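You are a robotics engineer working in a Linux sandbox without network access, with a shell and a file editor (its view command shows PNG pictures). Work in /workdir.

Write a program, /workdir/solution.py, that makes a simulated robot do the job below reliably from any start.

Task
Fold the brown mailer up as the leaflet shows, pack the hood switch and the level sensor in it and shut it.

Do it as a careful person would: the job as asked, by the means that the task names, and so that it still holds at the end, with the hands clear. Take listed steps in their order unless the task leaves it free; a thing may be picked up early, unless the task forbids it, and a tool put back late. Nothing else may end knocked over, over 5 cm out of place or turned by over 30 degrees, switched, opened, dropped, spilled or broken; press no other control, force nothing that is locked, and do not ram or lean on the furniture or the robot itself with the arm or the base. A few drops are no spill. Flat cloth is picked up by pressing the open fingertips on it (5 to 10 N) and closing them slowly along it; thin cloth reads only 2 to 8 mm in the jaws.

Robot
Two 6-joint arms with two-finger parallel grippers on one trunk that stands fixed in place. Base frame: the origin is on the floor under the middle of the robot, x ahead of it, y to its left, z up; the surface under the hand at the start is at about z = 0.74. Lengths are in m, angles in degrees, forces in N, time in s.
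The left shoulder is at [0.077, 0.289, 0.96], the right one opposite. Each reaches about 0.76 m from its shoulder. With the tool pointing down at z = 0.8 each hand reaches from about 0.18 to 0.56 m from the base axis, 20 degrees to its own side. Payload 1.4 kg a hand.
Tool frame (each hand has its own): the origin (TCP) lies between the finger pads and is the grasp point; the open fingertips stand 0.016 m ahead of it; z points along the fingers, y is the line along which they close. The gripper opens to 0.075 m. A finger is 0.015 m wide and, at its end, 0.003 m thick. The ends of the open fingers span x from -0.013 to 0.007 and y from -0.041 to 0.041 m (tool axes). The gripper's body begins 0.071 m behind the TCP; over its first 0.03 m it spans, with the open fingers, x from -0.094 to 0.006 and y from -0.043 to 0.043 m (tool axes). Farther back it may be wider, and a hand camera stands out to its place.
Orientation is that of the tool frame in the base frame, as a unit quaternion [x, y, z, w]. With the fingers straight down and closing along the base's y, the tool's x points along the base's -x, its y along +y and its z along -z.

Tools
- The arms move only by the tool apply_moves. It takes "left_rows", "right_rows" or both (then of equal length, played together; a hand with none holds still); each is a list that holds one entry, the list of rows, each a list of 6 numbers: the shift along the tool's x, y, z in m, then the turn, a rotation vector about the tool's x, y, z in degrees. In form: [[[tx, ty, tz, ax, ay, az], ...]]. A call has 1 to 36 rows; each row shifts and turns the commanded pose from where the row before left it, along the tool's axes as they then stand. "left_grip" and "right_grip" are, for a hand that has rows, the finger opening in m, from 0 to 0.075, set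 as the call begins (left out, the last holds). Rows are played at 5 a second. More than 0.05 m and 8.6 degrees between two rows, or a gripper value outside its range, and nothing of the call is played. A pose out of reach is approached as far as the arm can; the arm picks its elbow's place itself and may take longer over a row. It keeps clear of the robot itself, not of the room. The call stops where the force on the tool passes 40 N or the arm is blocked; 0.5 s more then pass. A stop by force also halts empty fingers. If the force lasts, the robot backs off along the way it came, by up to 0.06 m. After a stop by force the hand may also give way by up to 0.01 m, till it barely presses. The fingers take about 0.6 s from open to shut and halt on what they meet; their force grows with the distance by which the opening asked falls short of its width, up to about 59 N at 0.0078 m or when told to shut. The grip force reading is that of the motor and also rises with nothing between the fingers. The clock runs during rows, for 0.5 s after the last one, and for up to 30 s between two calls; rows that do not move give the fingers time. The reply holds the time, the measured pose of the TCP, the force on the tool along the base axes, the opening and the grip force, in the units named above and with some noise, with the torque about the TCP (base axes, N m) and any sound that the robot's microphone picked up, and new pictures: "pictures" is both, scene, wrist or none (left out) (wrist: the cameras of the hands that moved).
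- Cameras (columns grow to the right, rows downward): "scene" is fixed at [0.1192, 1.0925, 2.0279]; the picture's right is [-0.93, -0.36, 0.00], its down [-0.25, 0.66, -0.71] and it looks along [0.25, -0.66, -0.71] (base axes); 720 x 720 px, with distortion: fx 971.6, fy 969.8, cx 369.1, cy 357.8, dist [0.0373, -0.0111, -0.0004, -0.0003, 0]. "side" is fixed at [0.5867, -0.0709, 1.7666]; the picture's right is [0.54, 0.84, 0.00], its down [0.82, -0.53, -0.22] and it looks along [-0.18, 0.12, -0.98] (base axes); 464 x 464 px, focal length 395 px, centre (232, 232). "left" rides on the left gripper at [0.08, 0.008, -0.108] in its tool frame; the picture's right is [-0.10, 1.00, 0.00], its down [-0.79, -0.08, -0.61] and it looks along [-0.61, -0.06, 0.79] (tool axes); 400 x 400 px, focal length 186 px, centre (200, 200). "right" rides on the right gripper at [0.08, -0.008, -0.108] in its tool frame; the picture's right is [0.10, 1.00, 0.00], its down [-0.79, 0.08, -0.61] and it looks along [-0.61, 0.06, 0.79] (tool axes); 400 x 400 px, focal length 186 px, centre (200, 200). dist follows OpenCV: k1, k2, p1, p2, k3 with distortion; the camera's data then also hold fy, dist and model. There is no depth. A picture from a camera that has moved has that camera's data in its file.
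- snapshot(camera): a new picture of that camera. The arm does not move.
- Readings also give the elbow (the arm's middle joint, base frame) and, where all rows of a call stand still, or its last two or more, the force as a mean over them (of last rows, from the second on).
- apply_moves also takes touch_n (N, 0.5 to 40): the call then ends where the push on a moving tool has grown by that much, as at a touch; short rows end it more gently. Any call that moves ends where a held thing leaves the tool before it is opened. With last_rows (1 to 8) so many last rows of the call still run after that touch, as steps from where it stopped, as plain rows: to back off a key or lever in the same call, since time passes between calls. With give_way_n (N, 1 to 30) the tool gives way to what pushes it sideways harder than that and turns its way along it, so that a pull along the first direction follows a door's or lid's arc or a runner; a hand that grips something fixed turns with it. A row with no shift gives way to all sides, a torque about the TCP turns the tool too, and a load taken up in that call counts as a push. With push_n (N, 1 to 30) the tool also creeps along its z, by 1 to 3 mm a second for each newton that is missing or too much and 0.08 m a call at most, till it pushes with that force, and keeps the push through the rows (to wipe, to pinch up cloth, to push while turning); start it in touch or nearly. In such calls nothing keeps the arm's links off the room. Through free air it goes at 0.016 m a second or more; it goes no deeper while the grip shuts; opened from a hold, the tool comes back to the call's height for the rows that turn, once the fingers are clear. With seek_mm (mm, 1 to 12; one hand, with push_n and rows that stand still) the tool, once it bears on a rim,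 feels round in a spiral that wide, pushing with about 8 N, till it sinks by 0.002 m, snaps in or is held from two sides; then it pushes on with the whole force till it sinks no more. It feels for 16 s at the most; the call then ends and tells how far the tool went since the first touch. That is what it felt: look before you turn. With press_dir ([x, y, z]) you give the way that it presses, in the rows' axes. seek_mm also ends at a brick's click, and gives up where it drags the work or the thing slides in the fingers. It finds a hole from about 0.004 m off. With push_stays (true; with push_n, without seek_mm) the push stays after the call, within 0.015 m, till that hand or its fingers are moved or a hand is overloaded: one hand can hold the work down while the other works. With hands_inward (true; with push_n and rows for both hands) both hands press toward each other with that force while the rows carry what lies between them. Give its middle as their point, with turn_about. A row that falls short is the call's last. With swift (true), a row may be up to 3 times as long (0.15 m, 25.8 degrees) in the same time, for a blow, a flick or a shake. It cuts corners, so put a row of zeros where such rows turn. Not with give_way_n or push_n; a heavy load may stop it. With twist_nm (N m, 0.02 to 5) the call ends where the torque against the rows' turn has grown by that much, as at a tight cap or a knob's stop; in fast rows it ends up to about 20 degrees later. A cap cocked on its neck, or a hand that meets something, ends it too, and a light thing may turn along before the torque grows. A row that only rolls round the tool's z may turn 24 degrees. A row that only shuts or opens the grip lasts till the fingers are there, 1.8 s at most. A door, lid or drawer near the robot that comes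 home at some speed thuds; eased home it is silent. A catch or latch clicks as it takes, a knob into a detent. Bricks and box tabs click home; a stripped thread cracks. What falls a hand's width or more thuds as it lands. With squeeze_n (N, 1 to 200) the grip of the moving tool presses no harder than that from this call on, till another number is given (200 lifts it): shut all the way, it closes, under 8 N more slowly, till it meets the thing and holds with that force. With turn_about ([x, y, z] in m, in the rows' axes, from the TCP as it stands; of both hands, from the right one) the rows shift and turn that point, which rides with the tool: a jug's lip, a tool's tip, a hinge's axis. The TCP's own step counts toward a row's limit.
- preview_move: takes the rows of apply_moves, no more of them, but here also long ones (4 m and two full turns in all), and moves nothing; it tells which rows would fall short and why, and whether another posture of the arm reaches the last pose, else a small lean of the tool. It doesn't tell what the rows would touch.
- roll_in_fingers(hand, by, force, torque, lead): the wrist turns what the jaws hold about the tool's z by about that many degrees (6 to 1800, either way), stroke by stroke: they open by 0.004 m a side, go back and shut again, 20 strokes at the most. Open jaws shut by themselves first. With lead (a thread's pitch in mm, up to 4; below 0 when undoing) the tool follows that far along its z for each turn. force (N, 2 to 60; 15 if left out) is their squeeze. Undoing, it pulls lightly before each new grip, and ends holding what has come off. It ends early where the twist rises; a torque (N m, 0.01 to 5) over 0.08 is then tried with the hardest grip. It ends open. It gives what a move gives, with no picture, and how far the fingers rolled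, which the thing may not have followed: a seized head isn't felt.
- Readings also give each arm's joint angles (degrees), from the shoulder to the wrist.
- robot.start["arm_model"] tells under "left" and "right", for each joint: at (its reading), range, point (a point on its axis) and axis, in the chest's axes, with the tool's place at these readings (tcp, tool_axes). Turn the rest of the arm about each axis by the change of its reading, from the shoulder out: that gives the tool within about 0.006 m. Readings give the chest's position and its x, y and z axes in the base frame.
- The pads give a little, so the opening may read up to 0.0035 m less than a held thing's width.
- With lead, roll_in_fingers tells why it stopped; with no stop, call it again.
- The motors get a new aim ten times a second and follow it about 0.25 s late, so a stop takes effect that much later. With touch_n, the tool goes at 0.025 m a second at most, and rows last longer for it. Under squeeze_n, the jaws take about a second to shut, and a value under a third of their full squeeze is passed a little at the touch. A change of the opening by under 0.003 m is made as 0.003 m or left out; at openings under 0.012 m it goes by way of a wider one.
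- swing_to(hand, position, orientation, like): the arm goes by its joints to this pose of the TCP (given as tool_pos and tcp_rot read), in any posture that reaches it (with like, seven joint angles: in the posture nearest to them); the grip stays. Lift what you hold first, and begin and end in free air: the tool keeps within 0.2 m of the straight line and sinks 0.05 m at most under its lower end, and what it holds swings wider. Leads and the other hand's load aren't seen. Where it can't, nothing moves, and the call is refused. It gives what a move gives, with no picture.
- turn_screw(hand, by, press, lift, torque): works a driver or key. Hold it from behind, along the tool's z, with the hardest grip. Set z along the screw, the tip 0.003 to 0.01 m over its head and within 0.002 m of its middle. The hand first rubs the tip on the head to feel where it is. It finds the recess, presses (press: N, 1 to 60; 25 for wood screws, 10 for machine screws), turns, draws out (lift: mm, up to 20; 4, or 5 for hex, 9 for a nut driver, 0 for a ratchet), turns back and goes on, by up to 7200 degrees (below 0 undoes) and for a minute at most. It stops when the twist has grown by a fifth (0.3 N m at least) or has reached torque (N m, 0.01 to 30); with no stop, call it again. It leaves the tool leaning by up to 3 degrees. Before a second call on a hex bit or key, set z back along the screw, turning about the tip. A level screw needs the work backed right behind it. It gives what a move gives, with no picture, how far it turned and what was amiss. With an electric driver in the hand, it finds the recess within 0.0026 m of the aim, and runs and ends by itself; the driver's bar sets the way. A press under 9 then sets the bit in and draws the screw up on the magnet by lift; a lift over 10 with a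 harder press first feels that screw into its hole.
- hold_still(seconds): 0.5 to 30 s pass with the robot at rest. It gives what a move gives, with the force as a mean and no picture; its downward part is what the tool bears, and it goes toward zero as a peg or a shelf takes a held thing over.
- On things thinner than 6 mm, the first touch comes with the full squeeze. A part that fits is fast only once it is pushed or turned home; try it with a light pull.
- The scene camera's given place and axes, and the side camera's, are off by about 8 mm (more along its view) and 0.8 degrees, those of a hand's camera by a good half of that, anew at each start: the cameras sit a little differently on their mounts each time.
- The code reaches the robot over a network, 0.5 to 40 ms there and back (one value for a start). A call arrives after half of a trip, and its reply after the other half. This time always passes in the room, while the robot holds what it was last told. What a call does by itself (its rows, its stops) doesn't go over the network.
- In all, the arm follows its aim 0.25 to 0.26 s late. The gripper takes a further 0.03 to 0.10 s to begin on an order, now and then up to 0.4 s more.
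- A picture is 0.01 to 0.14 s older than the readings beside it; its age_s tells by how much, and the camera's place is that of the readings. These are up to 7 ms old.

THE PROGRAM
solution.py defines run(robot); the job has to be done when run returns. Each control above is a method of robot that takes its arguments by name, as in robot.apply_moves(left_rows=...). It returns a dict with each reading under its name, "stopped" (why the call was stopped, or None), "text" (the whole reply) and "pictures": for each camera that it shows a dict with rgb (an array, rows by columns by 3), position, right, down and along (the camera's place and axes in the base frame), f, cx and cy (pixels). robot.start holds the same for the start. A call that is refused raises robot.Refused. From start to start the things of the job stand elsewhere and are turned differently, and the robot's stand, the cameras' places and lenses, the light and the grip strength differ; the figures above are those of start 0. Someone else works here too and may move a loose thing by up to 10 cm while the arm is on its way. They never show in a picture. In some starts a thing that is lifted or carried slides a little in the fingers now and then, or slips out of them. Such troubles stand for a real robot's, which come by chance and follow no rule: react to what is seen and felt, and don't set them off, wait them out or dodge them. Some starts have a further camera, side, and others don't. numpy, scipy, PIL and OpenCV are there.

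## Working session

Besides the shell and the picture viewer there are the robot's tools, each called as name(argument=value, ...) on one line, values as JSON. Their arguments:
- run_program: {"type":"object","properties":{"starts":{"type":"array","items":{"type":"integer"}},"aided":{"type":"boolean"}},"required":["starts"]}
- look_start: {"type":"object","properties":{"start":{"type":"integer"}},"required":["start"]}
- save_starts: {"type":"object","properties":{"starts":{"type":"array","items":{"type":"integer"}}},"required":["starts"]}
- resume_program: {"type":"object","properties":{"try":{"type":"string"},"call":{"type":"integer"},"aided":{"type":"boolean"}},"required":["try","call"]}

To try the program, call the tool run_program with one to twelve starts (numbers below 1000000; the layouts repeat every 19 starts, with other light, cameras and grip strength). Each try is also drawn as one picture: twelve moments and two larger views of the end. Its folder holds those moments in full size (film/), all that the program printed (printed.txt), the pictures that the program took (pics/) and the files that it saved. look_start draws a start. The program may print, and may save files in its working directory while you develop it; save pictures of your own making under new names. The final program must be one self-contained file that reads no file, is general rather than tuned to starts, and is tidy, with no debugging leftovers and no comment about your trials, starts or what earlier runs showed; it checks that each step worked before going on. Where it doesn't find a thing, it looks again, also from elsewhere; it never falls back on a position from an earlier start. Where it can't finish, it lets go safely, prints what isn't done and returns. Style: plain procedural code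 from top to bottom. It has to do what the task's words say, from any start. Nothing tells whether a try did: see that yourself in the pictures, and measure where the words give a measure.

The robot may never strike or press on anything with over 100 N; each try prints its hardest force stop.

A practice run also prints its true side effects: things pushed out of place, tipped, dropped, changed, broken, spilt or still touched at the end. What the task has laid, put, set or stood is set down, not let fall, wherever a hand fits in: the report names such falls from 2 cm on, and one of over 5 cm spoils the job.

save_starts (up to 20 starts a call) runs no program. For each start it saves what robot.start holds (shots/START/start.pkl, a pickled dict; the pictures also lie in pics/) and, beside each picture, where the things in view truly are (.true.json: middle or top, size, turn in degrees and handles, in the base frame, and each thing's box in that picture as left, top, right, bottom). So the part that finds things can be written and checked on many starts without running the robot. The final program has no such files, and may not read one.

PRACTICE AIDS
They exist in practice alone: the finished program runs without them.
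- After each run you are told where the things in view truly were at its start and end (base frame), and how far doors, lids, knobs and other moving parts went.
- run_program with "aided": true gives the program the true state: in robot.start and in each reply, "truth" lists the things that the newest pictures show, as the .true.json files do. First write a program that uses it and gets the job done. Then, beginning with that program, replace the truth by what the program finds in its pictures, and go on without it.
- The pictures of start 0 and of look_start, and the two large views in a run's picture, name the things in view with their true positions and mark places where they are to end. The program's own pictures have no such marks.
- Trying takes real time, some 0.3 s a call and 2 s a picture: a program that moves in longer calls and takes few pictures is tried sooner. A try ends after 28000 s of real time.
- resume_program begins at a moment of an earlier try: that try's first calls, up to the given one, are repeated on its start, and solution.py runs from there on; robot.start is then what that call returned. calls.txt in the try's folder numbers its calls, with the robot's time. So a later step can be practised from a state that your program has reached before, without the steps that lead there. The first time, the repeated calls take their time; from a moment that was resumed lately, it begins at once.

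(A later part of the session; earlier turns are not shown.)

```bash
cd /workdir; cat my/steps.py
```

```text
from ops import *
KEEP=.61;YIELD=10
HIDE=()
def brief(): return ' '.join(t for t in angles().split(',t')[-1].split() if t.split('=')[0] not in S.__dict__.get('hide',()))
def note(*a):
    if not S.dry: print(*a,brief());return
    i=getattr(S,'seen',0);S.seen=len(S.cmds)
    m=min([shelf(T,w) for k,T,w in S.cmds[i:]]+[1])
    if m<.006: print('shelf %.0f at'%(m*1000),a[0])
def wait(t):
    if not S.dry: take(S.robot.hold_still(seconds=t))
def expect(name,a):
    if S.dry: S.A[name]=a
def lift_ear(h,side,wall,top=36,force=24,squeeze=11):
    out=Y*SIDE[side];k=np.cross(out,Z);p=PANELS[wall][1]*.073+out*.078+Z*.002;w=.057
    G=grasp(p+out*w/2,lean((-X,8)),out,-X,(.004,0,.016));tip=tf(inv(G),p)
    T=lambda a: about(p,k*np.radians(a))@G
    F=lambda a: load(T(a),-force*Z-out*5,tip,k*.1*np.clip(a/10,0,1))
    press(h,T(-2),w,force,tip,.02)
    go(**{h:F(-2),h+'_grip':.02},rest=4,squeeze_n=squeeze);note(state(h),tips(h))
    for b in np.linspace(-2,top,9)[1:].reshape(2,4):
        go(**{h:[F(a) for a in b]},turn=1.8,rest=0);note(tips(h),state(h))
    let_go(h,S.r[h+'_gripper_width']+.016,2)
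    go(**{h:[S.M@sh(Z*.015+out*.004)@T(top*.8),S.M@sh(Z*.06)@T(top/3)]},rest=0);expect(side+' '+wall+' ear',18)
def raise_wall(h,wall,top,t,squeeze=25,force=10):
    out=Y*SIDE[h];d=PANELS[wall][1];k=np.cross(d,Z);v=.1-t*1e-4;p=d*.0515+out*v+Z*.002;hinge=d*.049+out*v+Z*MID
    G=grasp(p+d*.025,lean((out,t)),X,out,(.004+t*1e-4,0,.016));tip=tf(inv(G),hinge);G=about(p,k*np.radians(-1.5))@G
    T=lambda a: about(hinge,k*np.radians(a))@G
    F=lambda a,m=1: load(T(a),-force*Z,tip,k*m*.38*min(1,a/12))
    press(h,T(0),.059,4,tip,.035);note('pressed',tips(h))
    grip(h,0.02,n=3,squeeze_n=squeeze);note(state(h),tips(h))
    go(**{h:[F(a) for a in np.linspace(0,top,9)]},turn=3,rest=0);note(tips(h),state(h))
    wait(4)
    rest=KEEP*(top-YIELD)
    go(**{h:F(rest+2,0)},turn=4)
    let_go(h,.06,2);B=local(h)
    go(**{h:S.M@B@sh(-Z*.04)},rest=0);expect(wall,rest)
def ear_grasp(h,wall,a,e,t=48,r=.020,v=.117):
    d=PANELS[wall][1];out=Y*SIDE[h];G=grasp(d*(.049+r)+out*v+Z*MID,-d-out*np.tan(np.radians(t)),Z,out)
    return panel(h+' '+wall+' ear',{wall:a,h+' '+wall+' ear':e})@G
def wall_angle(h,wall):
    n=local(h)[:3,1]*np.sign(ear_grasp(h,wall,0,0)[2,1]);return np.degrees(np.arctan2(-n@PANELS[wall][1],n[2]))%360
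def resume(robot,f):
    restore(robot,f)
    if S.dry: sync_dry()
    else: wait(.5);look()
def sync_dry():
    S.dry=False;sync();S.dry=True
def tipped(b): return about(X*.05,Y*np.radians(b))
def ear_angle(a): return np.interp(a,[88,120,145,153],[0,-12,-21,-32])
def pinch_ear(h,wall,start,tilt=0,w=.034):
    a0=S.A[wall];e0=S.A[h+' '+wall+' ear'];G=tipped(tilt)@ear_grasp(h,wall,start-tilt,e0)
    G[:3,3]=((tipped(tilt)@ear_grasp(h,wall,a0,e0))[:3,3]*(1 if tilt else .5)+G[:3,3]*(0 if tilt else .5))
    go(**{h:[S.M@sh(Z*.04)@G@sh(-Z*.07),S.M@G@sh(-Z*.045)],h+'_grip':w},step=.04,turn=8,squeeze_n=200,rest=0)
    go(**{h:S.M@G},step=.012);note('at',diff(local(h),G).round(1))
    grip(h,0,2);note(state(h),'%.1f'%wall_angle(h,wall))
def bend(h,wall,top,start,tilt=0,force=7,hold=6):
    ear=h+' '+wall+' ear';a0=S.A[wall];e0=S.A[ear];d=PANELS[wall][1];k=np.cross(d,Z)
    e=lambda a: ear_angle(a)+e0*np.interp(a,[start,max(100,start+5)],[1,0])
    b=lambda a: np.interp(a,[start,start+22],[tilt,0])
    T=lambda a: tipped(b(a))@ear_grasp(h,wall,a-b(a),e(a));hinge=d*.049+Y*SIDE[h]*.085
    F=lambda a,m: load(T(a),-Z*(force*min(1,m/.3)*(1-b(a)/45)+max(0,m-.38)*25),tf(inv(T(a)),hinge),k*m)
    m=lambda a: min(.03*(a-a0),.38)+.2*np.clip((a-134)/12,0,1)
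    for part in np.array_split(np.linspace(start,top,int((top-start)/5)+2),4):
        go(**{h:[F(a,m(a)) for a in part]},rest=0);note('%.0f %.1f'%(part[-1],wall_angle(h,wall)),state(h),diff(local(h),T(part[-1])).round(0))
    extra=0
    for i in range(3):
        wait(.5);err=top-wall_angle(h,wall);note('err %.1f'%err)
        if err<1: break
        extra+=err;go(**{h:F(top+extra,m(top))})
    wait(hold);note('held %.1f'%wall_angle(h,wall),felt(h))
    rest=KEEP*(top-YIELD)
    e=lambda a: min(-8,ear_angle(a));b=lambda a: 0
    go(**{h:[F(a,m(top)*(a-rest)/(top-rest)) for a in np.linspace(top,rest,9)[1:]]},turn=8);note('back %.1f'%wall_angle(h,wall),diff(local(h),T(rest)).round(0))
    expect(wall,rest);expect(ear,-8)
    return T(rest)
def tip_back(h,tilt):
    p=tf(panel('tuck',S.A),[.222,SIDE[h]*.035,.004]);T=lambda b: held(tf(tipped(b),p),180-SIDE[h]*30,45,SIDE[h]*25)
    go(**{h:S.M@T(-10),h+'_grip':0},step=.04,turn=8,rest=0,squeeze_n=200);go(**{h:[S.M@T(b) for b in(0,tilt/2,tilt)]},step=.01);note('tipped')
    return T
def hold(h,force=12,v=.05):
    out=Y*SIDE[h];G=grasp(-X*.0735+out*v+Z*MID,X-out*np.tan(np.radians(33)),Z,out);T=lambda a: panel('front',{'front':a})@G;a0=S.A['front']
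    go(**{h:S.M@T(a0)@sh(-Z*.06),h+'_grip':.03},step=.04,turn=8,rest=0,squeeze_n=200);go(**{h:S.M@T(a0)},step=.012)
    grip(h,0,2);S.held=T(88);bear(h,force);note('held',state(h))
def borne(force): return load(S.held,-Z*force,tf(inv(S.held),[-.049,S.held[1,3]*.6,0]))
def bear(h,force): go(**{h:borne(force)},step=.01)
def fold_ear(h,wall,top=150,hold=2.5):
    ear=h+' '+wall+' ear';s=SIDE[h];A=dict(S.A,front=88);e0=A[ear];point=PANELS[wall][1]*.077+Y*s*.117-Z*.003
    B=lambda a: panel(ear,dict(A,**{ear:a}))
    T=lambda a: held(tf(B(a),point),225*s,*((38,48*s) if wall=='back' else (5,40*s)))
    F=lambda a,m=1: (T(a),B(a)[:3,2]*m*np.clip(.28*(a-e0),0,3+.008*a))
    go(**{h:[S.M@T(e0-30)@sh(-Z*.08)],h+'_grip':0},step=.04,turn=8,rest=0,squeeze_n=200);go(**{h:S.M@T(e0-30)},step=.015,rest=0)
    for part in np.array_split(np.linspace(e0-15,top,14),3):
        go(**{h:[load(*F(a)) for a in part]},step=.008,rest=0);note('%.0f'%part[-1],(miss(h,T(part[-1]),END)*1000).round(0))
    follow(h,[F(top)],END,limit=5,rounds=3,tol=.003);wait(hold);note('held')
    go(**{h:[load(*F(a,(a-75)/(top-75))) for a in np.linspace(top,75,6)[1:]]+[S.M@T(70)@sh(-Z*.08)]},step=.02,rest=0);expect(ear,80);note('done')
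def carry(h,G,M):
    go(**{h:[sh(Z*.002)@tool(h),M@sh(Z*.002)@G,M@G]},step=.015,turn=4);S.M=M
def leave(h):
    let_go(h,.028,2);B=local(h);go(**{h:[S.M@B@sh(-Z*.04),S.M@sh(Z*.03)@B@sh(-Z*.08)]},rest=0)
def item_grasp(h,p,across,t=0):
    """Tool pose over a thing at p, closing along that direction."""
    home=unit((np.array([.06,.3*SIDE[h],0])-p)*[1,1,0]);cam=np.cross(Z,across);cam*=np.sign(cam@home)
    return grasp(p,lean((cam,t)),across,cam,(.002,0,.016))
def shift_item(h,name,to):
    t=S.truth[name];p=np.r_[t['centre'][:2],.744];across=np.r_[cs(t['yaw']+90),0];G=item_grasp(h,p,across)
    go(**{h:sh(Z*.06)@G,h+'_grip':.072},step=.045,turn=8,squeeze_n=200,rest=0);go(**{h:G},step=.015)
    grip(h,0,n=5,squeeze_n=20);note(state(h))
    H=sh(np.r_[to-p[:2],0])@G
    go(**{h:[sh(Z*.03)@G,sh(Z*.03)@H]},step=.025,rest=0);go(**{h:H},step=.01);note(state(h))
    let_go(h,.072,2);go(**{h:sh(Z*.08)@H},rest=0)
def dry(run):
    S.dry=True;S.log=[];S.cmds=[];S.seen=0
    try: run(None)
    except Stuck as e: print('STUCK',e)
    for h in HANDS:
        Q=np.array([q for k,q,T in S.log if k==h])
        if len(Q): L=S.arm[h]['lim'];print(h,'margins',np.degrees(np.minimum(Q-L[:,0],L[:,1]-Q).min(0)).round(),'shelf',round(min(shelf(T,w) for k,T,w in S.cmds+[(h,PARK[h],0)] if k==h)*1000))
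    last={};hc=[999];wc=[999];W=[-.044,0,-.2]
    for k,T,w in S.cmds:
        last[k]=(T,w)
        if len(last)==2:
            a,b=last['left'],last['right'];hc.append(min(hands_clear(*a,*b),hands_clear(*b,*a)));wc.append(np.linalg.norm(tf(a[0],W)-tf(b[0],W))*1000)
    print('hands %.0f (row %d/%d) wrists %.0f'%(min(hc),np.argmin(hc),len(hc),min(wc)))
def resume(robot,f,n=None):
    restore(robot,f);S.n=n or S.n
    if S.dry: sync_dry()
    else: wait(.5);look()
def ear_path(h,wall,A):
    ear=h+' '+wall+' ear';s=SIDE[h];B=lambda a: panel(ear,dict(A,**{ear:a}))
    def T(a,out=0):
        if wall=='front': return held(tf(B(a),-X*.077+Y*s*.117-Z*.003)+Y*s*out,225*s,5,40*s)
        p=tf(B(a),X*np.interp(a,[60,140],[.072,.066])+Y*s*.117-Z*.003)
        return held(p+Y*s*out,225*s,np.interp(a,[0,110],[max(A['back']-82,-2),40]),48*s)
    return B,T
def fold_ear(h,wall,top=165,hold=2):
    ear=h+' '+wall+' ear';A=dict(S.A);e0=A[ear];B,T=ear_path(h,wall,A)
    F=lambda a,m=1: load(T(a),B(a)[:3,2]*m*np.clip(.2*(a-e0),0,2.2))
    go(**{h:[S.M@sh(Z*.05)@T(e0-25,.05)],h+'_grip':0},step=.04,turn=8,rest=0,squeeze_n=200);go(**{h:[S.M@T(e0-25,.035),S.M@T(e0-25)]},step=.015,rest=0)
    for part in np.array_split(np.linspace(e0-15,top,15),3):
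        go(**{h:[F(a) for a in part]},step=.008,rest=0);note('%.0f'%part[-1],(miss(h,T(part[-1]),END)*1000).round(0))
    wait(hold);note('held')
    go(**{h:[F(a,(a-85)/(top-85)) for a in np.linspace(top,85,5)[1:]]+[S.M@T(75),S.M@T(75)@sh(-Z*.08)]},step=.02,rest=0);expect(ear,90)
def lid_grasp(h,a):
    out=Y*SIDE[h];return panel('back',{'back':a})@grasp(X*.124+out*.066+Z*MID,-X-out*np.tan(np.radians(64)),Z,out)
def hold_lid(h):
    G=lid_grasp(h,S.A['back']);out=Y*SIDE[h]
    go(**{h:[S.M@sh(out*.09+Z*.03)@G],h+'_grip':.06},step=.04,turn=8,rest=0,squeeze_n=200);go(**{h:[S.M@sh(out*.06+Z*.01)@G,S.M@G]},step=.015)
    grip(h,0,3);note('lid held',state(h))
def lid_borne(h,force,a=90): G=lid_grasp(h,a);return load(G,-Z*force-X*force/12,tf(inv(G),[.049,SIDE[h]*.035,.075]))
def side_pose(h,v,z,out,back,w):
    s=SIDE[h];R=rx(-s*out)@ry(-back)@DOWN;tip=np.array([.003,-s*w/2,.016])
    return pose(np.array([-.003,s*v,z])-R@tip,R),tip
def side_arc(a): return np.array([.0882,MID])+.095*np.array(cs(a))
def top_arc(b): return np.array([.085,.057])+.04*np.array(cs(90+b))
def under_side(h):
    G=side_pose(h,.18,.007,60,15,0)[0];out=Y*SIDE[h]
    go(**{h:[S.M@sh(out*.05+Z*.05)@G],h+'_grip':0},step=.04,turn=8,rest=0,squeeze_n=200);go(**{h:[S.M@sh(out*.04+Z*.002)@G,S.M@G]},step=.015)
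def roll_side(h):
    s=SIDE[h]
    def F(p,out,back,w,f,a): G,tip=side_pose(h,*p,out,back,w);return load(G,np.array([0,-s*cs(a)[1],cs(a)[0]])*f,tip)
    def rep(t): snap(h);note(t,tips(h),state(h))
    for part in((15,30,45),(60,75,90)):
        go(**{h:[F(side_arc(a),np.interp(a,[20,90],[60,30]),np.interp(a,[10,60],[15,38]),0,2,a) for a in part]},step=.012,rest=0);rep(part[-1])
    go(**{h:[F(top_arc(b),30-b/3,38,0,4,90+b) for b in(10,20,30)]},step=.01,rest=0);rep('b30')
    go(**{h:[F(top_arc(45),15,38,.06,4,135)],h+'_grip':.06},step=.012,rest=0);rep('b45')
    for b,w in((70,.06),(95,.06),(120,.06),(140,.04),(160,.026),(180,.01)):
        go(**{h:[F(top_arc(b)-[.008*max(0,b-120)/60,0],max(0,30-b/3),38,w,5*np.interp(b,[120,180],[1,.3]),min(90+b,180))],h+'_grip':w if b<180 else 0},step=.008,squeeze_n=30,rest=2);rep('b%d'%b)
def top_arc(b): return np.array([.085,.057])+np.interp(b,[0,60,120,180],[.034,.030,.032,.040])*np.array(cs(90+b))
def side_arc(a): return np.array([.0882,MID])+.090*np.array(cs(a))
def roll_side(h):
    s=SIDE[h]
    def F(p,out,back,w,f,a): G,tip=side_pose(h,*p,out,back,w);return load(G,np.array([0,-s*cs(a)[1],cs(a)[0]])*f,tip)
    def rep(t): snap(h);note(t,tips(h),state(h))
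    for part,w in(((15,30,45),0),((65,78,90),.052)):
        go(**{h:[F(side_arc(a),np.interp(a,[20,90],[60,30]),np.interp(a,[10,60],[15,38]),w,1,a) for a in part],h+'_grip':w},step=.012,rest=0);rep(part[-1])
    for part in((15,30,45),(60,75,90),(105,120)):
        go(**{h:[F(top_arc(b),max(0,30-b/3),38,.052,2.5,min(180,90+b)) for b in part]},step=.008,rest=0);rep('b%d'%part[-1])
    for b,w in((140,.036),(160,.024),(180,.01)):
        go(**{h:[F(top_arc(b)-[.005*max(0,b-120)/60,0],0,38,w,1.5,180)],h+'_grip':w if b<180 else 0},step=.008,squeeze_n=30,rest=2);rep('b%d'%b)
def top_arc(b): return np.array([.085,.057])+np.interp(b,[0,60,90,120,150,180],[.034,.028,.028,.033,.042,.047])*np.array(cs(90+b))
def sounds(): return [l for l in S.r['text'].split('\n') if 'sound' in l or 'click' in l or 'hear' in l]
def roll_side(h):
    s=SIDE[h]
    def F(p,out,back,w,f,a): G,tip=side_pose(h,*p,out,back,w);return load(G,np.array([0,-s*cs(a)[1],cs(a)[0]])*f,tip)
    def rep(t): snap(h);note(t,tips(h),state(h),*sounds())
    for part,w in(((15,30,45),0),((65,78,90),.052)):
        go(**{h:[F(side_arc(a),np.interp(a,[20,90],[60,30]),np.interp(a,[10,60],[15,38]),w,1,a) for a in part],h+'_grip':w},step=.012,rest=0)
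    for part in((15,30,45,60,75,90),(105,120)):
        go(**{h:[F(top_arc(b),max(0,30-b/3),38,.052,2.5,min(180,90+b)) for b in part]},step=.008,rest=0);rep('b%d'%part[-1])
    for b,w in((140,.038),(155,.028),(168,.019),(180,.01)):
        go(**{h:[F(top_arc(b)-[.005*max(0,b-120)/60,0],0,38,w,2.5,180)],h+'_grip':w if b<180 else 0},step=.008,squeeze_n=30,rest=2);rep('b%d'%b)
def side_grasp(h): return side_pose(h,.0845,.018,0,38,0)[0]
def side_borne(h,force): G=side_grasp(h);return load(G,-Z*force,tf(inv(G),[0,SIDE[h]*.06,0]))
def flap_path(h,name,A):
    s=SIDE[h];B=lambda a: panel(name,dict(A,**{name:a}))
    def T(a,out=0):
        if name=='tuck': return held(tf(B(a),[.231,s*.05,-.003])+Y*s*out,110*s,np.interp(a,[0,150],[-5,32]),52*s)
        return held(tf(B(a),[.149,s*.110,-.003])+Y*s*out,200*s,np.interp(a,[0,110],[5,58]),np.interp(a,[0,110],[52,62])*s)
    return B,T
def fold_flap(h,name,push,top=168,hold=2):
    A=dict(S.A);e0=A.get(name,0);B,T=flap_path(h,name,A)
    F=lambda a,m=1: load(T(a),B(a)[:3,2]*m*np.clip(.2*(a-e0),0,push))
    go(**{h:[S.M@sh(Z*.03)@T(e0-25,.06)],h+'_grip':0},step=.04,turn=8,rest=0,squeeze_n=200);go(**{h:[S.M@T(e0-25,.04),S.M@T(e0-25)]},step=.015,rest=0)
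    for part in np.array_split(np.linspace(e0-15,top,15),3):
        go(**{h:[F(a) for a in part]},step=.008,rest=0);snap(h);note('%.0f'%part[-1],(miss(h,T(part[-1]),END)*1000).round(0))
    wait(hold);note('held')
    go(**{h:[F(a,(a-90)/(top-90)) for a in np.linspace(top,90,5)[1:]]+[S.M@T(75),S.M@T(75)@sh(-Z*.08)]},step=.02,rest=0);expect(name,95)
def seat(h,widths=((.016,.006),(.013,.004),(.0095,.004))):
    for w,z in widths:
        G,tip=side_pose(h,.0895-w,z,0,38,w);go(**{h:load(G,-Z*5,tip),h+'_grip':w},rest=3,squeeze_n=200);snap(h);note(w,tips(h),state(h))
def shut_lid(h):
    s=SIDE[h];B=lambda a: panel('lid',dict(S.A,lid=a));T=lambda a,out=0: held(tf(B(a),[.178,s*.045,-.003])+Y*s*out,110*s,0,np.interp(a,[0,70],[50,25])*s)
    go(**{h:[S.M@sh(Z*.06)@T(-12,.06),S.M@T(-12)],h+'_grip':0},step=.03,rest=0)
    for part in((0,15,30),(40,50),(60,70),(80,90)):
        go(**{h:[load(T(a),B(a)[:3,2]*2) for a in part]},step=.008,rest=0);snap(h);note(part[-1],(miss(h,T(part[-1]),END)*1000).round(0))
    for f in(6,12): go(**{h:load(T(90),-Z*f)},rest=4);snap(h);note('press',f,(miss(h,T(90),END)*1000).round(0))
    go(**{h:[S.M@T(90),S.M@sh(Z*.1)@T(90)]},step=.012)
def leave_side(h):
    G=local(h);go(**{h:[S.M@side_pose(h,.088,.02,10,38,0)[0],S.M@side_pose(h,.088,.065,15,38,0)[0],S.M@side_pose(h,.12,.1,20,30,0)[0]]},rest=0,step=.03)
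def flatten_top(h):
    s=SIDE[h]
    def F(p,out,w,f=(0,0)): G,tip=side_pose(h,*p,out,38-out*.3,w);return load(G,np.array([0,s*f[0],f[1]]),tip)
    def rep(t): snap(h);note(t,tips(h),state(h))
    go(**{h:[F((.05,.015),0,.042),F((.05,.055),0,.042)],h+'_grip':.042},step=.012);rep('open')
    go(**{h:[F((.068,.068),25,.028)],h+'_grip':.028},step=.012)
    go(**{h:[F((.081,.066),40,.012,(-2,0))],h+'_grip':.012},step=.012);rep('over')
    for f in(8,16,24): go(**{h:F((.081,.059),40,.012,(-3,-f))},rest=5);rep(f)
    wait(4)
    go(**{h:[F((.081,.059),40,.012,(-2,0)),F((.081,.066),40,.012,(-1,0))]});rep('up')
    go(**{h:[F((.05,.06),0,.042)],h+'_grip':.042},step=.012)
    go(**{h:[F((.05,.03),0,.042)]},step=.012);rep('in')
    seat(h,((.028,.024),(.02,.016),(.016,.012),(.013,.008),(.0095,.004)))
def leave_lid(h,a=88):
    go(**{h:lid_borne(h,0,a)});let_go(h,.05);go(**{h:S.M@sh(Y*SIDE[h]*.1+Z*.03)@local(h)})
def press_front(h,top=158,hold=5):
    s=SIDE[h];a0=S.A['front'];B=lambda a: panel('front',{'front':a});T=lambda a: held(tf(B(a),[-.092,s*.045,0]),100*s,np.interp(a,[80,150],[38,25]),22*s)
    F=lambda a,m=1: load(T(a),m*(B(a)[:3,2]*(np.clip(.13*(a-a0),0,9)+np.clip(.3*(a-135),0,7))-Z*np.clip(.1*(a-a0),0,2)))
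    if S.dry: report('press',[(T(a),0,dict(S.A,front=max(a,a0)),()) for a in(a0-20,a0,110,135,top)])
    go(**{h:[S.M@T(a0-25)@sh(-Z*.07)],h+'_grip':0},step=.04,turn=8,rest=0,squeeze_n=200);go(**{h:S.M@T(a0-25)},step=.015,rest=0)
    for part in np.array_split(np.linspace(a0-10,top,15),5):
        go(**{h:[F(a) for a in part]},step=.008,rest=0);note('%.0f'%part[-1],(miss(h,T(part[-1]),END)*1000).round(0))
    wait(hold);note('held')
    go(**{h:[F(a,(a-90)/(top-90)) for a in np.linspace(top,90,6)[1:]]+[S.M@T(65),S.M@T(65)@sh(-Z*.07)]},step=.012,rest=0);expect('front',90)
def lid_tipped(h,b,force=3): G=tipped(b)@lid_grasp(h,S.A['back']-2);return load(G,-Z*force,tf(inv(G),[.049,0,0]))
def nip_ear(h,hold=2):
    s=SIDE[h];ear=h+' front ear';e0=S.A[ear];R=grasp([0,0,0],lean((Y*s,45)),X,Y*s)[:3,:3]
    def T(a,w):
        c,n=cs(a);p=np.array([-.049+.032*n-.0015*c,s*(.085+.032*c+.0015*n),.032])
        tip=np.array([-.004+.004*max(c,0),np.sign(R[0,1])*(w/2+.003*max(c,0)),.014]);return pose(p-R@tip,R),tip
    def F(a,w,f): G,tip=T(a,w);return load(G,f*np.array([cs(a)[0],-s*cs(a)[1],0]),tip)
    if S.dry: report('nip',[(T(a,w)[0],w,dict(S.A,**{ear:max(a,e0),'front':90}),()) for a,w in((e0-25,.04),(e0,.04),(30,.04),(60,.04),(100,.04),(135,.03),(152,.019),(172,.008))])
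    G=T(e0-25,.04)[0]
    go(**{h:S.M@sh(Z*.05)@G,h+'_grip':.04},step=.04,turn=8,rest=0,squeeze_n=200);go(**{h:S.M@G},step=.015,rest=0)
    go(**{h:[F(a,.04,np.clip(.1*(a-e0),0,1.5)) for a in np.linspace(e0-15,110,12)]},step=.008,rest=0);note(110,tips(h))
    for a,w,f in((135,.03,1),(152,.019,.5),(170,.009,0)):
        go(**{h:F(a,w,f),h+'_grip':w},step=.02);note(a,tips(h),state(h))
    wait(hold);snap(h);note('held')
    go(**{h:S.M@T(135,.03)[0],h+'_grip':.03},step=.02,rest=0)
    go(**{h:[S.M@T(a,.042)[0] for a in(105,75)]+[S.M@sh(Z*.05+Y*s*.01)@T(75,.042)[0]],h+'_grip':.042},step=.02,rest=0);expect(ear,92)
_ear_path=ear_path
def ear_path(h,wall,A):
    if wall=='back': return _ear_path(h,wall,A)
    ear=h+' front ear';s=SIDE[h];B=lambda a: panel(ear,dict(A,**{ear:a,'front':min(A['front'],89)}))
    def T(a,out=0):
        az,back,left=[np.interp(a,[0,60,110,165],v) for v in((245,215,210,210),(35,22,15,-3),(28,39,45,45))]
        return held(tf(B(a),[-.063,s*.121,-.003])+(Y*s+Z)*out*.7,az*s,back,left*s)
    return B,T
def roll_side(h):
    s=SIDE[h]
    def F(p,out,back,w,f,a): G,tip=side_pose(h,*p,out,back,w);return load(G,np.array([0,-s*cs(a)[1],cs(a)[0]])*f,tip)
    def rep(t): snap(h);note(t,tips(h),state(h))
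    for part,w in(((15,30,45),0),((65,78,90),.052)):
        go(**{h:[F(side_arc(a),np.interp(a,[20,90],[60,30]),np.interp(a,[10,60],[15,38]),w,1,a) for a in part],h+'_grip':w},step=.012,rest=0)
    for part in((15,30,45,60,75,90),(105,120)):
        go(**{h:[F(top_arc(b),max(0,30-b/3),38,.052,2.5,min(180,90+b)) for b in part]},step=.008,rest=0);rep('b%d'%part[-1])
    for b,w in((140,.038),(155,.028)):
        go(**{h:[F(top_arc(b)-[.005*max(0,b-120)/60,0],0,38,w,2.5,180)],h+'_grip':w},step=.008,rest=2);rep('b%d'%b)
    n=S.clicks
    for w,z in((.024,.012),(.020,.008),(.0165,.005),(.013,.004),(.0095,.004)):
        G,tip=side_pose(h,.0895-w,z,0,38,w);go(**{h:load(G,-Z*6,tip),h+'_grip':w},rest=3);rep(w)
        if S.clicks>n: break
def wrap_side(h):
    o='left' if h=='right' else 'right';G=lid_grasp(o,S.A['back']-4)
    go(**{o:[S.M@G,S.M@sh(Z*.025)@G]},step=.01);note('lifted')
    under_side(h);note('under',tips(h))
    go(**{o:[S.M@G,lid_borne(o,3),lid_borne(o,18,92)]},step=.01);look(o)
    roll_side(h)
def roll_side(h):
    s=SIDE[h]
    def F(p,out,back,w,f,a): G,tip=side_pose(h,*p,out,back,w);return load(G,np.array([0,-s*cs(a)[1],cs(a)[0]])*f,tip)
    def rep(t): snap(h);note(t,tips(h),state(h))
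    for part,w in(((15,30,45),0),((65,78,90),.052)):
        go(**{h:[F(side_arc(a),np.interp(a,[20,90],[60,30]),np.interp(a,[10,60],[15,38]),w,1,a) for a in part],h+'_grip':w},step=.012,rest=0)
    go(**{h:[F(top_arc(b),max(0,30-b/3),38,.052,2.5,min(180,90+b)) for b in range(15,121,15)]},step=.008,rest=0);rep('b120')
    for w,z in((.038,.028),(.028,.022),(.019,.022),(.0105,.025)):
        go(**{h:F((.0905-w,z),0,38,w,1.5,180),h+'_grip':w},step=.008,rest=2);rep(w)
    n=S.clicks
    for sq in(9,14,20):
        grip(h,0,2,squeeze_n=sq);rep('shut')
        go(**{h:[F((.0847,z),0,38,0,f,180) for z,f in((.022,sq*.7),(.016,sq*1.4),(.010,sq*1.4))]},step=.004);rep('slid')
        if S.clicks>n or S.dry: break
        let_go(h,.016);go(**{h:F((.083,.026),0,38,0,0,0)},step=.008)
def pack(h,name,v,width):
    t=S.truth[name];p=np.r_[t['centre'][:2],.7445];along=np.r_[cs(t['yaw']),0];tip=(.002,0,.014)
    C=[grasp(p+d*.004,lean((d,38)),np.cross(Z,d),d,tip)@sh([0,0,0]) for d in(along,-along)];C=[sh(-2*d*.004)@G for G,d in zip(C,(along,-along))]
    m=[room(h,G,.07)[0] for G in C];G=C[int(m[1][0]>m[0][0])]
    if S.dry: print(np.round(m))
    go(**{h:sh(Z*.07)@G,h+'_grip':.072},step=.045,turn=8,squeeze_n=200,rest=0);snap(h);go(**{h:G},step=.015)
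    grip(h,0,n=5,squeeze_n=25);note(state(h))
    H=S.M@grasp([.010,v,.0078],lean((-X,38)),Y,-X,tip)
    go(**{h:[sh(Z*.09)@G,sh(Z*.085-S.M[:3,0]*.02+S.M[:3,1]*SIDE[h]*.16)@H,sh(Z*.08-S.M[:3,0]*.008)@H]},step=.03,rest=0);snap(h);go(**{h:H},step=.012);note(state(h),tips(h))
    let_go(h,width+.012,2);go(**{h:sh(Z*.09-S.M[:3,0]*.008)@H},rest=0)
def front_grasp(h): out=Y*SIDE[h];return panel('front',{'front':89})@grasp(-X*.080+out*.04+Z*MID,X-out*np.tan(np.radians(45)),Z,out)
def front_borne(h,f): G=front_grasp(h);return load(G,-Z*f,tf(inv(G),[-.03,SIDE[h]*.03,0]))
def hold_front(h):
    G=front_grasp(h)
    if S.dry: report('front',[(sh(Z*z)@G,.03,S.A,()) for z in(0,.02,.04)])
    go(**{h:[S.M@sh(Z*.04+Y*SIDE[h]*.05-X*.03)@G,S.M@sh(Z*.04)@G],h+'_grip':.03},step=.04,turn=8,rest=0,squeeze_n=200);go(**{h:S.M@G},step=.012)
    grip(h,0,2);go(**{h:front_borne(h,16)});note('held',state(h))
def leave_front(h):
    G=front_grasp(h);go(**{h:front_borne(h,0)});let_go(h,.025);go(**{h:[S.M@sh(Z*.04)@G,S.M@sh(Z*.06+Y*SIDE[h]*.1-X*.02)@G]},rest=0)
```

```bash
cd /workdir; cat my/blank.py my/cam.py my/top.py; ls runs | tail -5; ls runs/067_start13 runs/067_start13/pics; cat runs/067_start13/printed.txt | cut -c1-220
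```

```text
import sys; sys.path.insert(0,'/workdir/my')
from lib import *; from cam import *
from scipy.ndimage import map_coordinates
half=[(-93,0),(-94.5,5.5),(-98.5,9.5),(-104.2,11.3),(-104.2,85),(-102.3,85),(-101,105),(-86.5,130.3),(-56,130.3),(-52.3,127),(-52.3,85),(-50.3,85),(-50.3,144.5),(-46.2,144.5),(-43.5,204),(-9,204),(-8,207),(8,207),(9,204),(43.5,204),(46.2,144.5),(50.3,144.5),(50.3,85),(52.3,85),(52.3,127),(56,130.3),(86.5,130.3),(101,105),(102.3,85),(104.2,85),(107,78),(110.5,90),(118,101.5),(130,113),(147,123.5),(176,123.5),(191.5,78.3),(199.5,78),(199.5,73),(228,72.7),(238,69.7),(245,62.5),(247.7,52),(247.7,0)]
OUT=np.array(half+[(u,-v) for u,v in half[-2:0:-1]])/1000
def camT(p): return pose(p['position'],Rot.from_matrix(np.c_[p['right'],p['down'],p['along']]).as_matrix())
def pix(p,X):
    x=X[...,0]/X[...,2];y=X[...,1]/X[...,2]
    if p.get('dist') is not None:
        k1,k2,p1,p2,k3=p['dist']; r=x*x+y*y; s=1+k1*r+k2*r*r+k3*r**3
        x,y=x*s+2*p1*x*y+p2*(r+2*x*x), y*s+p1*(r+2*y*y)+2*p2*x*y
    return np.stack([p['f']*x+p['cx']-.5,p.get('fy',p['f'])*y+p['cy']-.5],-1)
def tf(T,P): return P@T[:3,:3].T+T[:3,3]
def loadpic(f):
    p=json.load(open(f.replace('.png','.json')));p['rgb']=cv2.imread(f)[...,::-1].copy();return p
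def brown(rgb):
    f=cv2.GaussianBlur(rgb.astype(np.float32),(0,0),0.6)+6
    return np.log(f[...,0]/f[...,1])+0.5*np.log(f[...,1]/f[...,2]),f.mean(2)
def samples(poly,ds=0.004):
    P=[];N=[]
    for a,b in zip(poly,np.roll(poly,-1,0)):
        L=np.linalg.norm(b-a)
        if L<0.008 or (abs(abs(a[0])-.051)<.002 and abs(abs(b[0])-.051)<.002 and 0): continue
        for t in np.linspace(0.002,L-0.002,max(1,int(L/ds))):
            p=a+(b-a)*t/L
            if abs(abs(p[0])-.051)<.002 and abs(p[1])<.131: continue
            P.append(p);N.append([-(b-a)[1]/L,(b-a)[0]/L])
    return np.array(P),np.array(N)
def fitflat(p,T,ranges=(25,15,8,4,3,2),th=0.0028):
    # T: blank in camera ; blank z=0 top face
    B,I=brown(p['rgb']);P,N=samples(OUT);h,w=I.shape
    for R in ranges:
        c=inv(T)[:3,3]
        z=np.where(((c[:2]-P)*N).sum(1)>0,-th,0)
        X=tf(T,np.c_[P,z]);q=pix(p,X);t=pix(p,tf(T,np.c_[P+np.c_[N[:,1],-N[:,0]]*1e-3,z]))-q;t/=np.linalg.norm(t,axis=1)[:,None]
        n=np.c_[-t[:,1],t[:,0]];n*=np.sign(((pix(p,tf(T,np.c_[P+N*1e-3,z]))-q)*n).sum(1))[:,None]
        s=np.arange(-R-2,R+2.1,0.5);Q=q[:,None]+s[None,:,None]*n[:,None]
        b=map_coordinates(B,[Q[...,1],Q[...,0]],order=1,cval=np.nan);i=map_coordinates(I,[Q[...,1],Q[...,0]],order=1,cval=np.nan)
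        if R>4: g=(b[:,:-8]-b[:,8:]);g[(i[:,8:]<70)]=0;thr=0.12
        else: g=(i[:,6:-2]-i[:,2:-6])/i[:,8:]*(i[:,8:]>70);thr=0.08
        g=np.nan_to_num(g);k=g.argmax(1);ar=np.arange(len(k));ok=(g.max(1)>thr)&(X[:,2]>0.02)&(k>0)&(k<g.shape[1]-1)
        k=np.clip(k,1,g.shape[1]-2);a_,b_,c_=g[ar,k-1],g[ar,k],g[ar,k+1]
        d=s[4:-4][k]+0.25*(a_-c_)/np.minimum(a_-2*b_+c_,-1e-9)
        Jm=np.stack([((pix(p,X+e*1e-5)-q)*n).sum(1)/1e-5 for e in np.eye(3)],1);Jm=np.c_[Jm,np.cross(X-T[:3,3],Jm)]
        x=np.zeros(6)
        for it in range(8):
            wt=ok/(1+((d-Jm@x)/(R/5))**2)
            x=np.linalg.solve((Jm.T*wt)@Jm+np.diag([1e3]*3+[1e2]*3)*R,(Jm.T*wt)@d)
        T=pose(T[:3,3]+x[:3],rv(x[3:])@T[:3,:3])
    res=(d-Jm@x)[ok]
    return T,ok.sum(),np.median(abs(res))
def Tblank(m): return pose([m['centre'][0],m['centre'][1],0.7428],rz(m['yaw']+90))
def rectify(p,T,res=0.0002,ur=(-.115,.26),vr=(-.215,.215)):
    us=np.arange(ur[1],ur[0],-res); vs=np.arange(vr[1],vr[0],-res)
    P=np.stack([us[:,None]+0*vs,0*us[:,None]+vs,0*us[:,None]*vs],-1)
    q=pix(p,tf(T,P)).astype(np.float32)
    return cv2.remap(p['rgb'],q[...,0],q[...,1],cv2.INTER_CUBIC)
def tip_px(grey,side):
    # apex of the dark finger on that side of the picture
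    x0=125 if side<0 else 225;K=4
    g=cv2.resize(grey[140:215,x0:x0+55].astype(np.float32),None,fx=K,fy=K,interpolation=cv2.INTER_CUBIC)
    dark=np.percentile(g,3);bright=np.median(g[:60])
    m=(g<(dark+bright)/2).astype(np.uint8)
    n,lab,st,_=cv2.connectedComponentsWithStats(m);k=1+np.argmax(st[1:,4]*(st[1:,1]+st[1:,3]==m.shape[0]))
    ys,xs=np.nonzero(lab==k);y0=ys.min();sel=ys<y0+5*K
    return np.array([x0+(xs[sel].mean()+.5)/K-.5,140+(ys[sel].mean()+.5)/K-.5-3]),bright/max(dark,1)
def ray(p,q): return np.array([(q[0]+.5-p['cx'])/p['f'],(q[1]+.5-p['cy'])/p['f'],1])
def tips_in_cam(p,grey,ydir,sep):
    a,b=[ray(p,tip_px(grey,s)[0]) for s in(-1,1)]
    t=np.linalg.lstsq(np.c_[-a,b],ydir*sep,rcond=None)[0]
    return (a*t[0]+b*t[1])/2,np.linalg.norm(b*t[1]-a*t[0]-ydir*sep)
import numpy as np, cv2, pickle, json, glob
def proj(p,P):
    P=np.asarray(P,float); d=P-np.asarray(p['position'])
    z=d@np.asarray(p['along']); x=d@np.asarray(p['right'])/z; y=d@np.asarray(p['down'])/z
    if 'dist' in p and p['dist'] is not None:
        k1,k2,p1,p2,k3=p['dist']; r=x*x+y*y; s=1+k1*r+k2*r*r+k3*r**3
        x,y=x*s+2*p1*x*y+p2*(r+2*x*x), y*s+p1*(r+2*y*y)+2*p2*x*y
    return np.stack([p['f']*x+p['cx'],p.get('fy',p['f'])*y+p['cy']],-1)
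def truth(s):
    T={}
    for f in glob.glob(f'/workdir/shots/{s}/pics/*.true.json'):
        for t in json.load(open(f))['things']: T[t['name']]=t
    return T
def start(s): return pickle.load(open(f'/workdir/shots/{s}/start.pkl','rb'))
def rect(p,c,yaw,ur,vr,res,z=0.743):
    # u: to lid, v: left ; picture up = u, picture left = v
    a=np.radians(yaw+90); U=np.array([np.cos(a),np.sin(a),0]); V=np.array([-np.sin(a),np.cos(a),0])
    us=np.arange(ur[1],ur[0],-res); vs=np.arange(vr[1],vr[0],-res)
    P=np.array([c[0],c[1],z])+us[:,None,None]*U+vs[None,:,None]*V
    q=proj(p,P).astype(np.float32)
    return cv2.remap(p['rgb'],q[...,0]-.5,q[...,1]-.5,cv2.INTER_CUBIC)
import sys; sys.path.insert(0,'/workdir/my')
from cam import *
ims=[]
for s in range(19):
    st=start(s);T=truth(s);res=0.003
    xs=np.arange(.9,0,-res);ys=np.arange(.55,-.55,-res)
    P=np.stack([xs[:,None]+0*ys,0*xs[:,None]+ys,.742+0*xs[:,None]*ys],-1)
    p=st['pictures']['side'];q=proj(p,P).astype(np.float32)
    im=cv2.remap(p['rgb'],q[...,0]-.5,q[...,1]-.5,cv2.INTER_CUBIC)[...,::-1].copy()
    f=lambda x,y:(int((.55-y)/res),int((.9-x)/res))
    for y in(.3,-.3): cv2.circle(im,f(.06,y),int(.49/res),(0,255,0),1)
    m=T['brown mailer'];cv2.putText(im,'%d (%.2f,%.2f) %d'%(s,*m['centre'][:2],m['yaw']+90),(3,15),0,.5,(0,255,255),2)
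    ims.append(im)
ims.append(ims[0]*0)
cv2.imwrite('/workdir/my/a.png',np.vstack([np.hstack(ims[i:i+4]) for i in range(0,20,4)]))
063_start13
064_start13
065_start13
066_start13
067_start13
runs/067_start13:
calls.txt
film
film.png
pics
printed.txt
solution.py
st

runs/067_start13/pics:
300_right.json
300_right.png
303_scene.json
303_scene.png
306_right.json
306_right.png
310_right.json
310_right.png
315_right.json
315_right.png
318_left.json
318_left.png
322_left.json
322_left.png
327_left.json
327_left.png
333_right.json
333_right.png
337_left.json
337_left.png
339_left.json
339_left.png
342_left.json
342_left.png
345_left.json
345_left.png
349_left.json
349_left.png
351_left.json
351_left.png
353_left.json
353_left.png
357_left.json
357_left.png
362_right.json
362_right.png
367_right.json
367_right.png
371_right.json
371_right.png
373_right.json
373_right.png
376_right.json
376_right.png
379_right.json
379_right.png
383_left.json
383_left.png
#255 M[399, 18, 741],-86.0,t0 F=89? B=91? lfe=90 rfe=89 lbe=90? rbe=89 lo=90 lt=81 li=98 ro=90 rt=81 ri=98 lid=-1 lw=-11 rw=-1
w0.0 f30.3 0 F=89? B=91? lid=-1 lw=-11 rw=-1?
w0.0 f30.9 [ 10.4 -29.1   5.7] [ 10.4 -29.1   5.7] 0 F=89 B=91 lid=-1 lw=-11? rw=-1
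#266 M[398, 17, 741],-86.0,t0 F=89 B=91 lfe=90? rfe=89 lbe=90? rbe=89 lo=90? lt=81 li=98? ro=90 rt=81 ri=98 lid=-1 lw=-11 rw=-1
w29.5 f20.9 0 F=89 B=91 lid=-1? lw=-11 rw=-1
w29.2 f26.9 [13.3 11.2 16.5] [13.2 40.4 16.3] 0 F=89 B=91 lid=-1 lw=-11 rw=-1?
#277 M[412, 9, 741],-89.0,t0 F=89 B=91 lfe=89? rfe=89 lbe=90? rbe=89? lo=90 lt=81 li=98 ro=90 rt=81 ri=98 lid=-1 lw=-11 rw=-1?
lid held w2.2 f54.2 0 F=89 B=91 lw=-11? rw=-1
#283 M[409, 9, 742],-89.0,t0 F=89 B=91 lfe=89? rfe=89 lbe=90? rbe=89 lo=90? lt=81 li=98 ro=90 rt=81 ri=98 lid=-2 lw=-11? rw=-1
38 [-5. -0.  4.] 0 F=89 B=91 lid=-1 lw=-11 rw=4 tuck=14
105 [-19.   0. -23.] 0 F=89 B=91 lid=-1 lw=-11 rw=4 tuck=35
172 [-41.   2. -36.] 28 F=89 B=91 lid=26 lw=-11 rw=-3 tuck=26
held 28 F=89 B=90 lid=26 lw=-11 rw=-2 tuck=24
#294 M[392, 1, 766],-89.0,t31 F=89 B=90 lfe=89? rfe=89 lbe=90? rbe=89 lo=90? lt=81 li=98? ro=90 rt=81 ri=98 lid=28 lw=-11 rw=4 tuck=18
30 [24.  2. 12.] 33 F=89? B=90? lid=30 lw=-17 rw=2 tuck=18?
99 [ 4. -6.  9.] 48 F=89? B=90? lid=42 lw=-17 tuck=18?
168 [-11.  -0. -10.] 62 F=89? B=90? lid=53 lw=-17 rw=-3 tuck=18?
held 62 F=89? B=90? lid=54 lw=-17 rw=-3 tuck=18?
#305 M[377, -10, 785],-93.0,t64 F=90 B=90 lfe=89? rfe=89 lbe=90? rbe=89 lo=90 lt=80 li=99 ro=90 rt=90 ri=90 lid=56 lw=-17? rw=-3 tuck=18?
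#310 M[405, -15, 741],-81.0,t0 F=90 B=90 lfe=89? rfe=89 lbe=90? rbe=89 lo=90? lt=80 li=99 ro=90 rt=93 ri=86 lid=25 lw=-17? rw=-1 tuck=18
held w2.2 f54.0 0 F=90 B=90 lid=25 lw=-17 rw=-1 tuck=18?
#315 M[398, -17, 742],-81.0,t0 F=90 B=90 lfe=89? rfe=89? lbe=90? rbe=89 lo=90 lt=80 li=99 ro=90 rt=93 ri=86 lid=25 lw=-17 rw=-1 tuck=18?
36 [ 9. -1.  2.] 0 F=90 B=90? lid=27 lw=-17 rw=40 tuck=18?
102 [-20.   8. -11.] 0 F=91 B=90? lid=27 lw=-17 rw=38 tuck=18?
168 [-21.   5. -18.] 0 F=91 B=90? lid=27 lw=-17 rw=34 tuck=14
held 0 F=91 B=90? lid=27 lw=-17 rw=35 tuck=14
#326 M[387, -12, 741],-83.0,t0 F=91 B=90 lfe=89? rfe=89 lbe=90? rbe=89? lo=90 lt=80 li=99 ro=90 rt=93 ri=86? lid=26 lw=-17 rw=20 tuck=13
#330 M[377, -11, 741],-83.0,t0 F=90 B=90? lfe=89? rfe=89 lbe=90? rbe=89 lo=90 lt=80 li=99 ro=90 rt=93 ri=86 lid=26? lw=-17 rw=20 tuck=13
```

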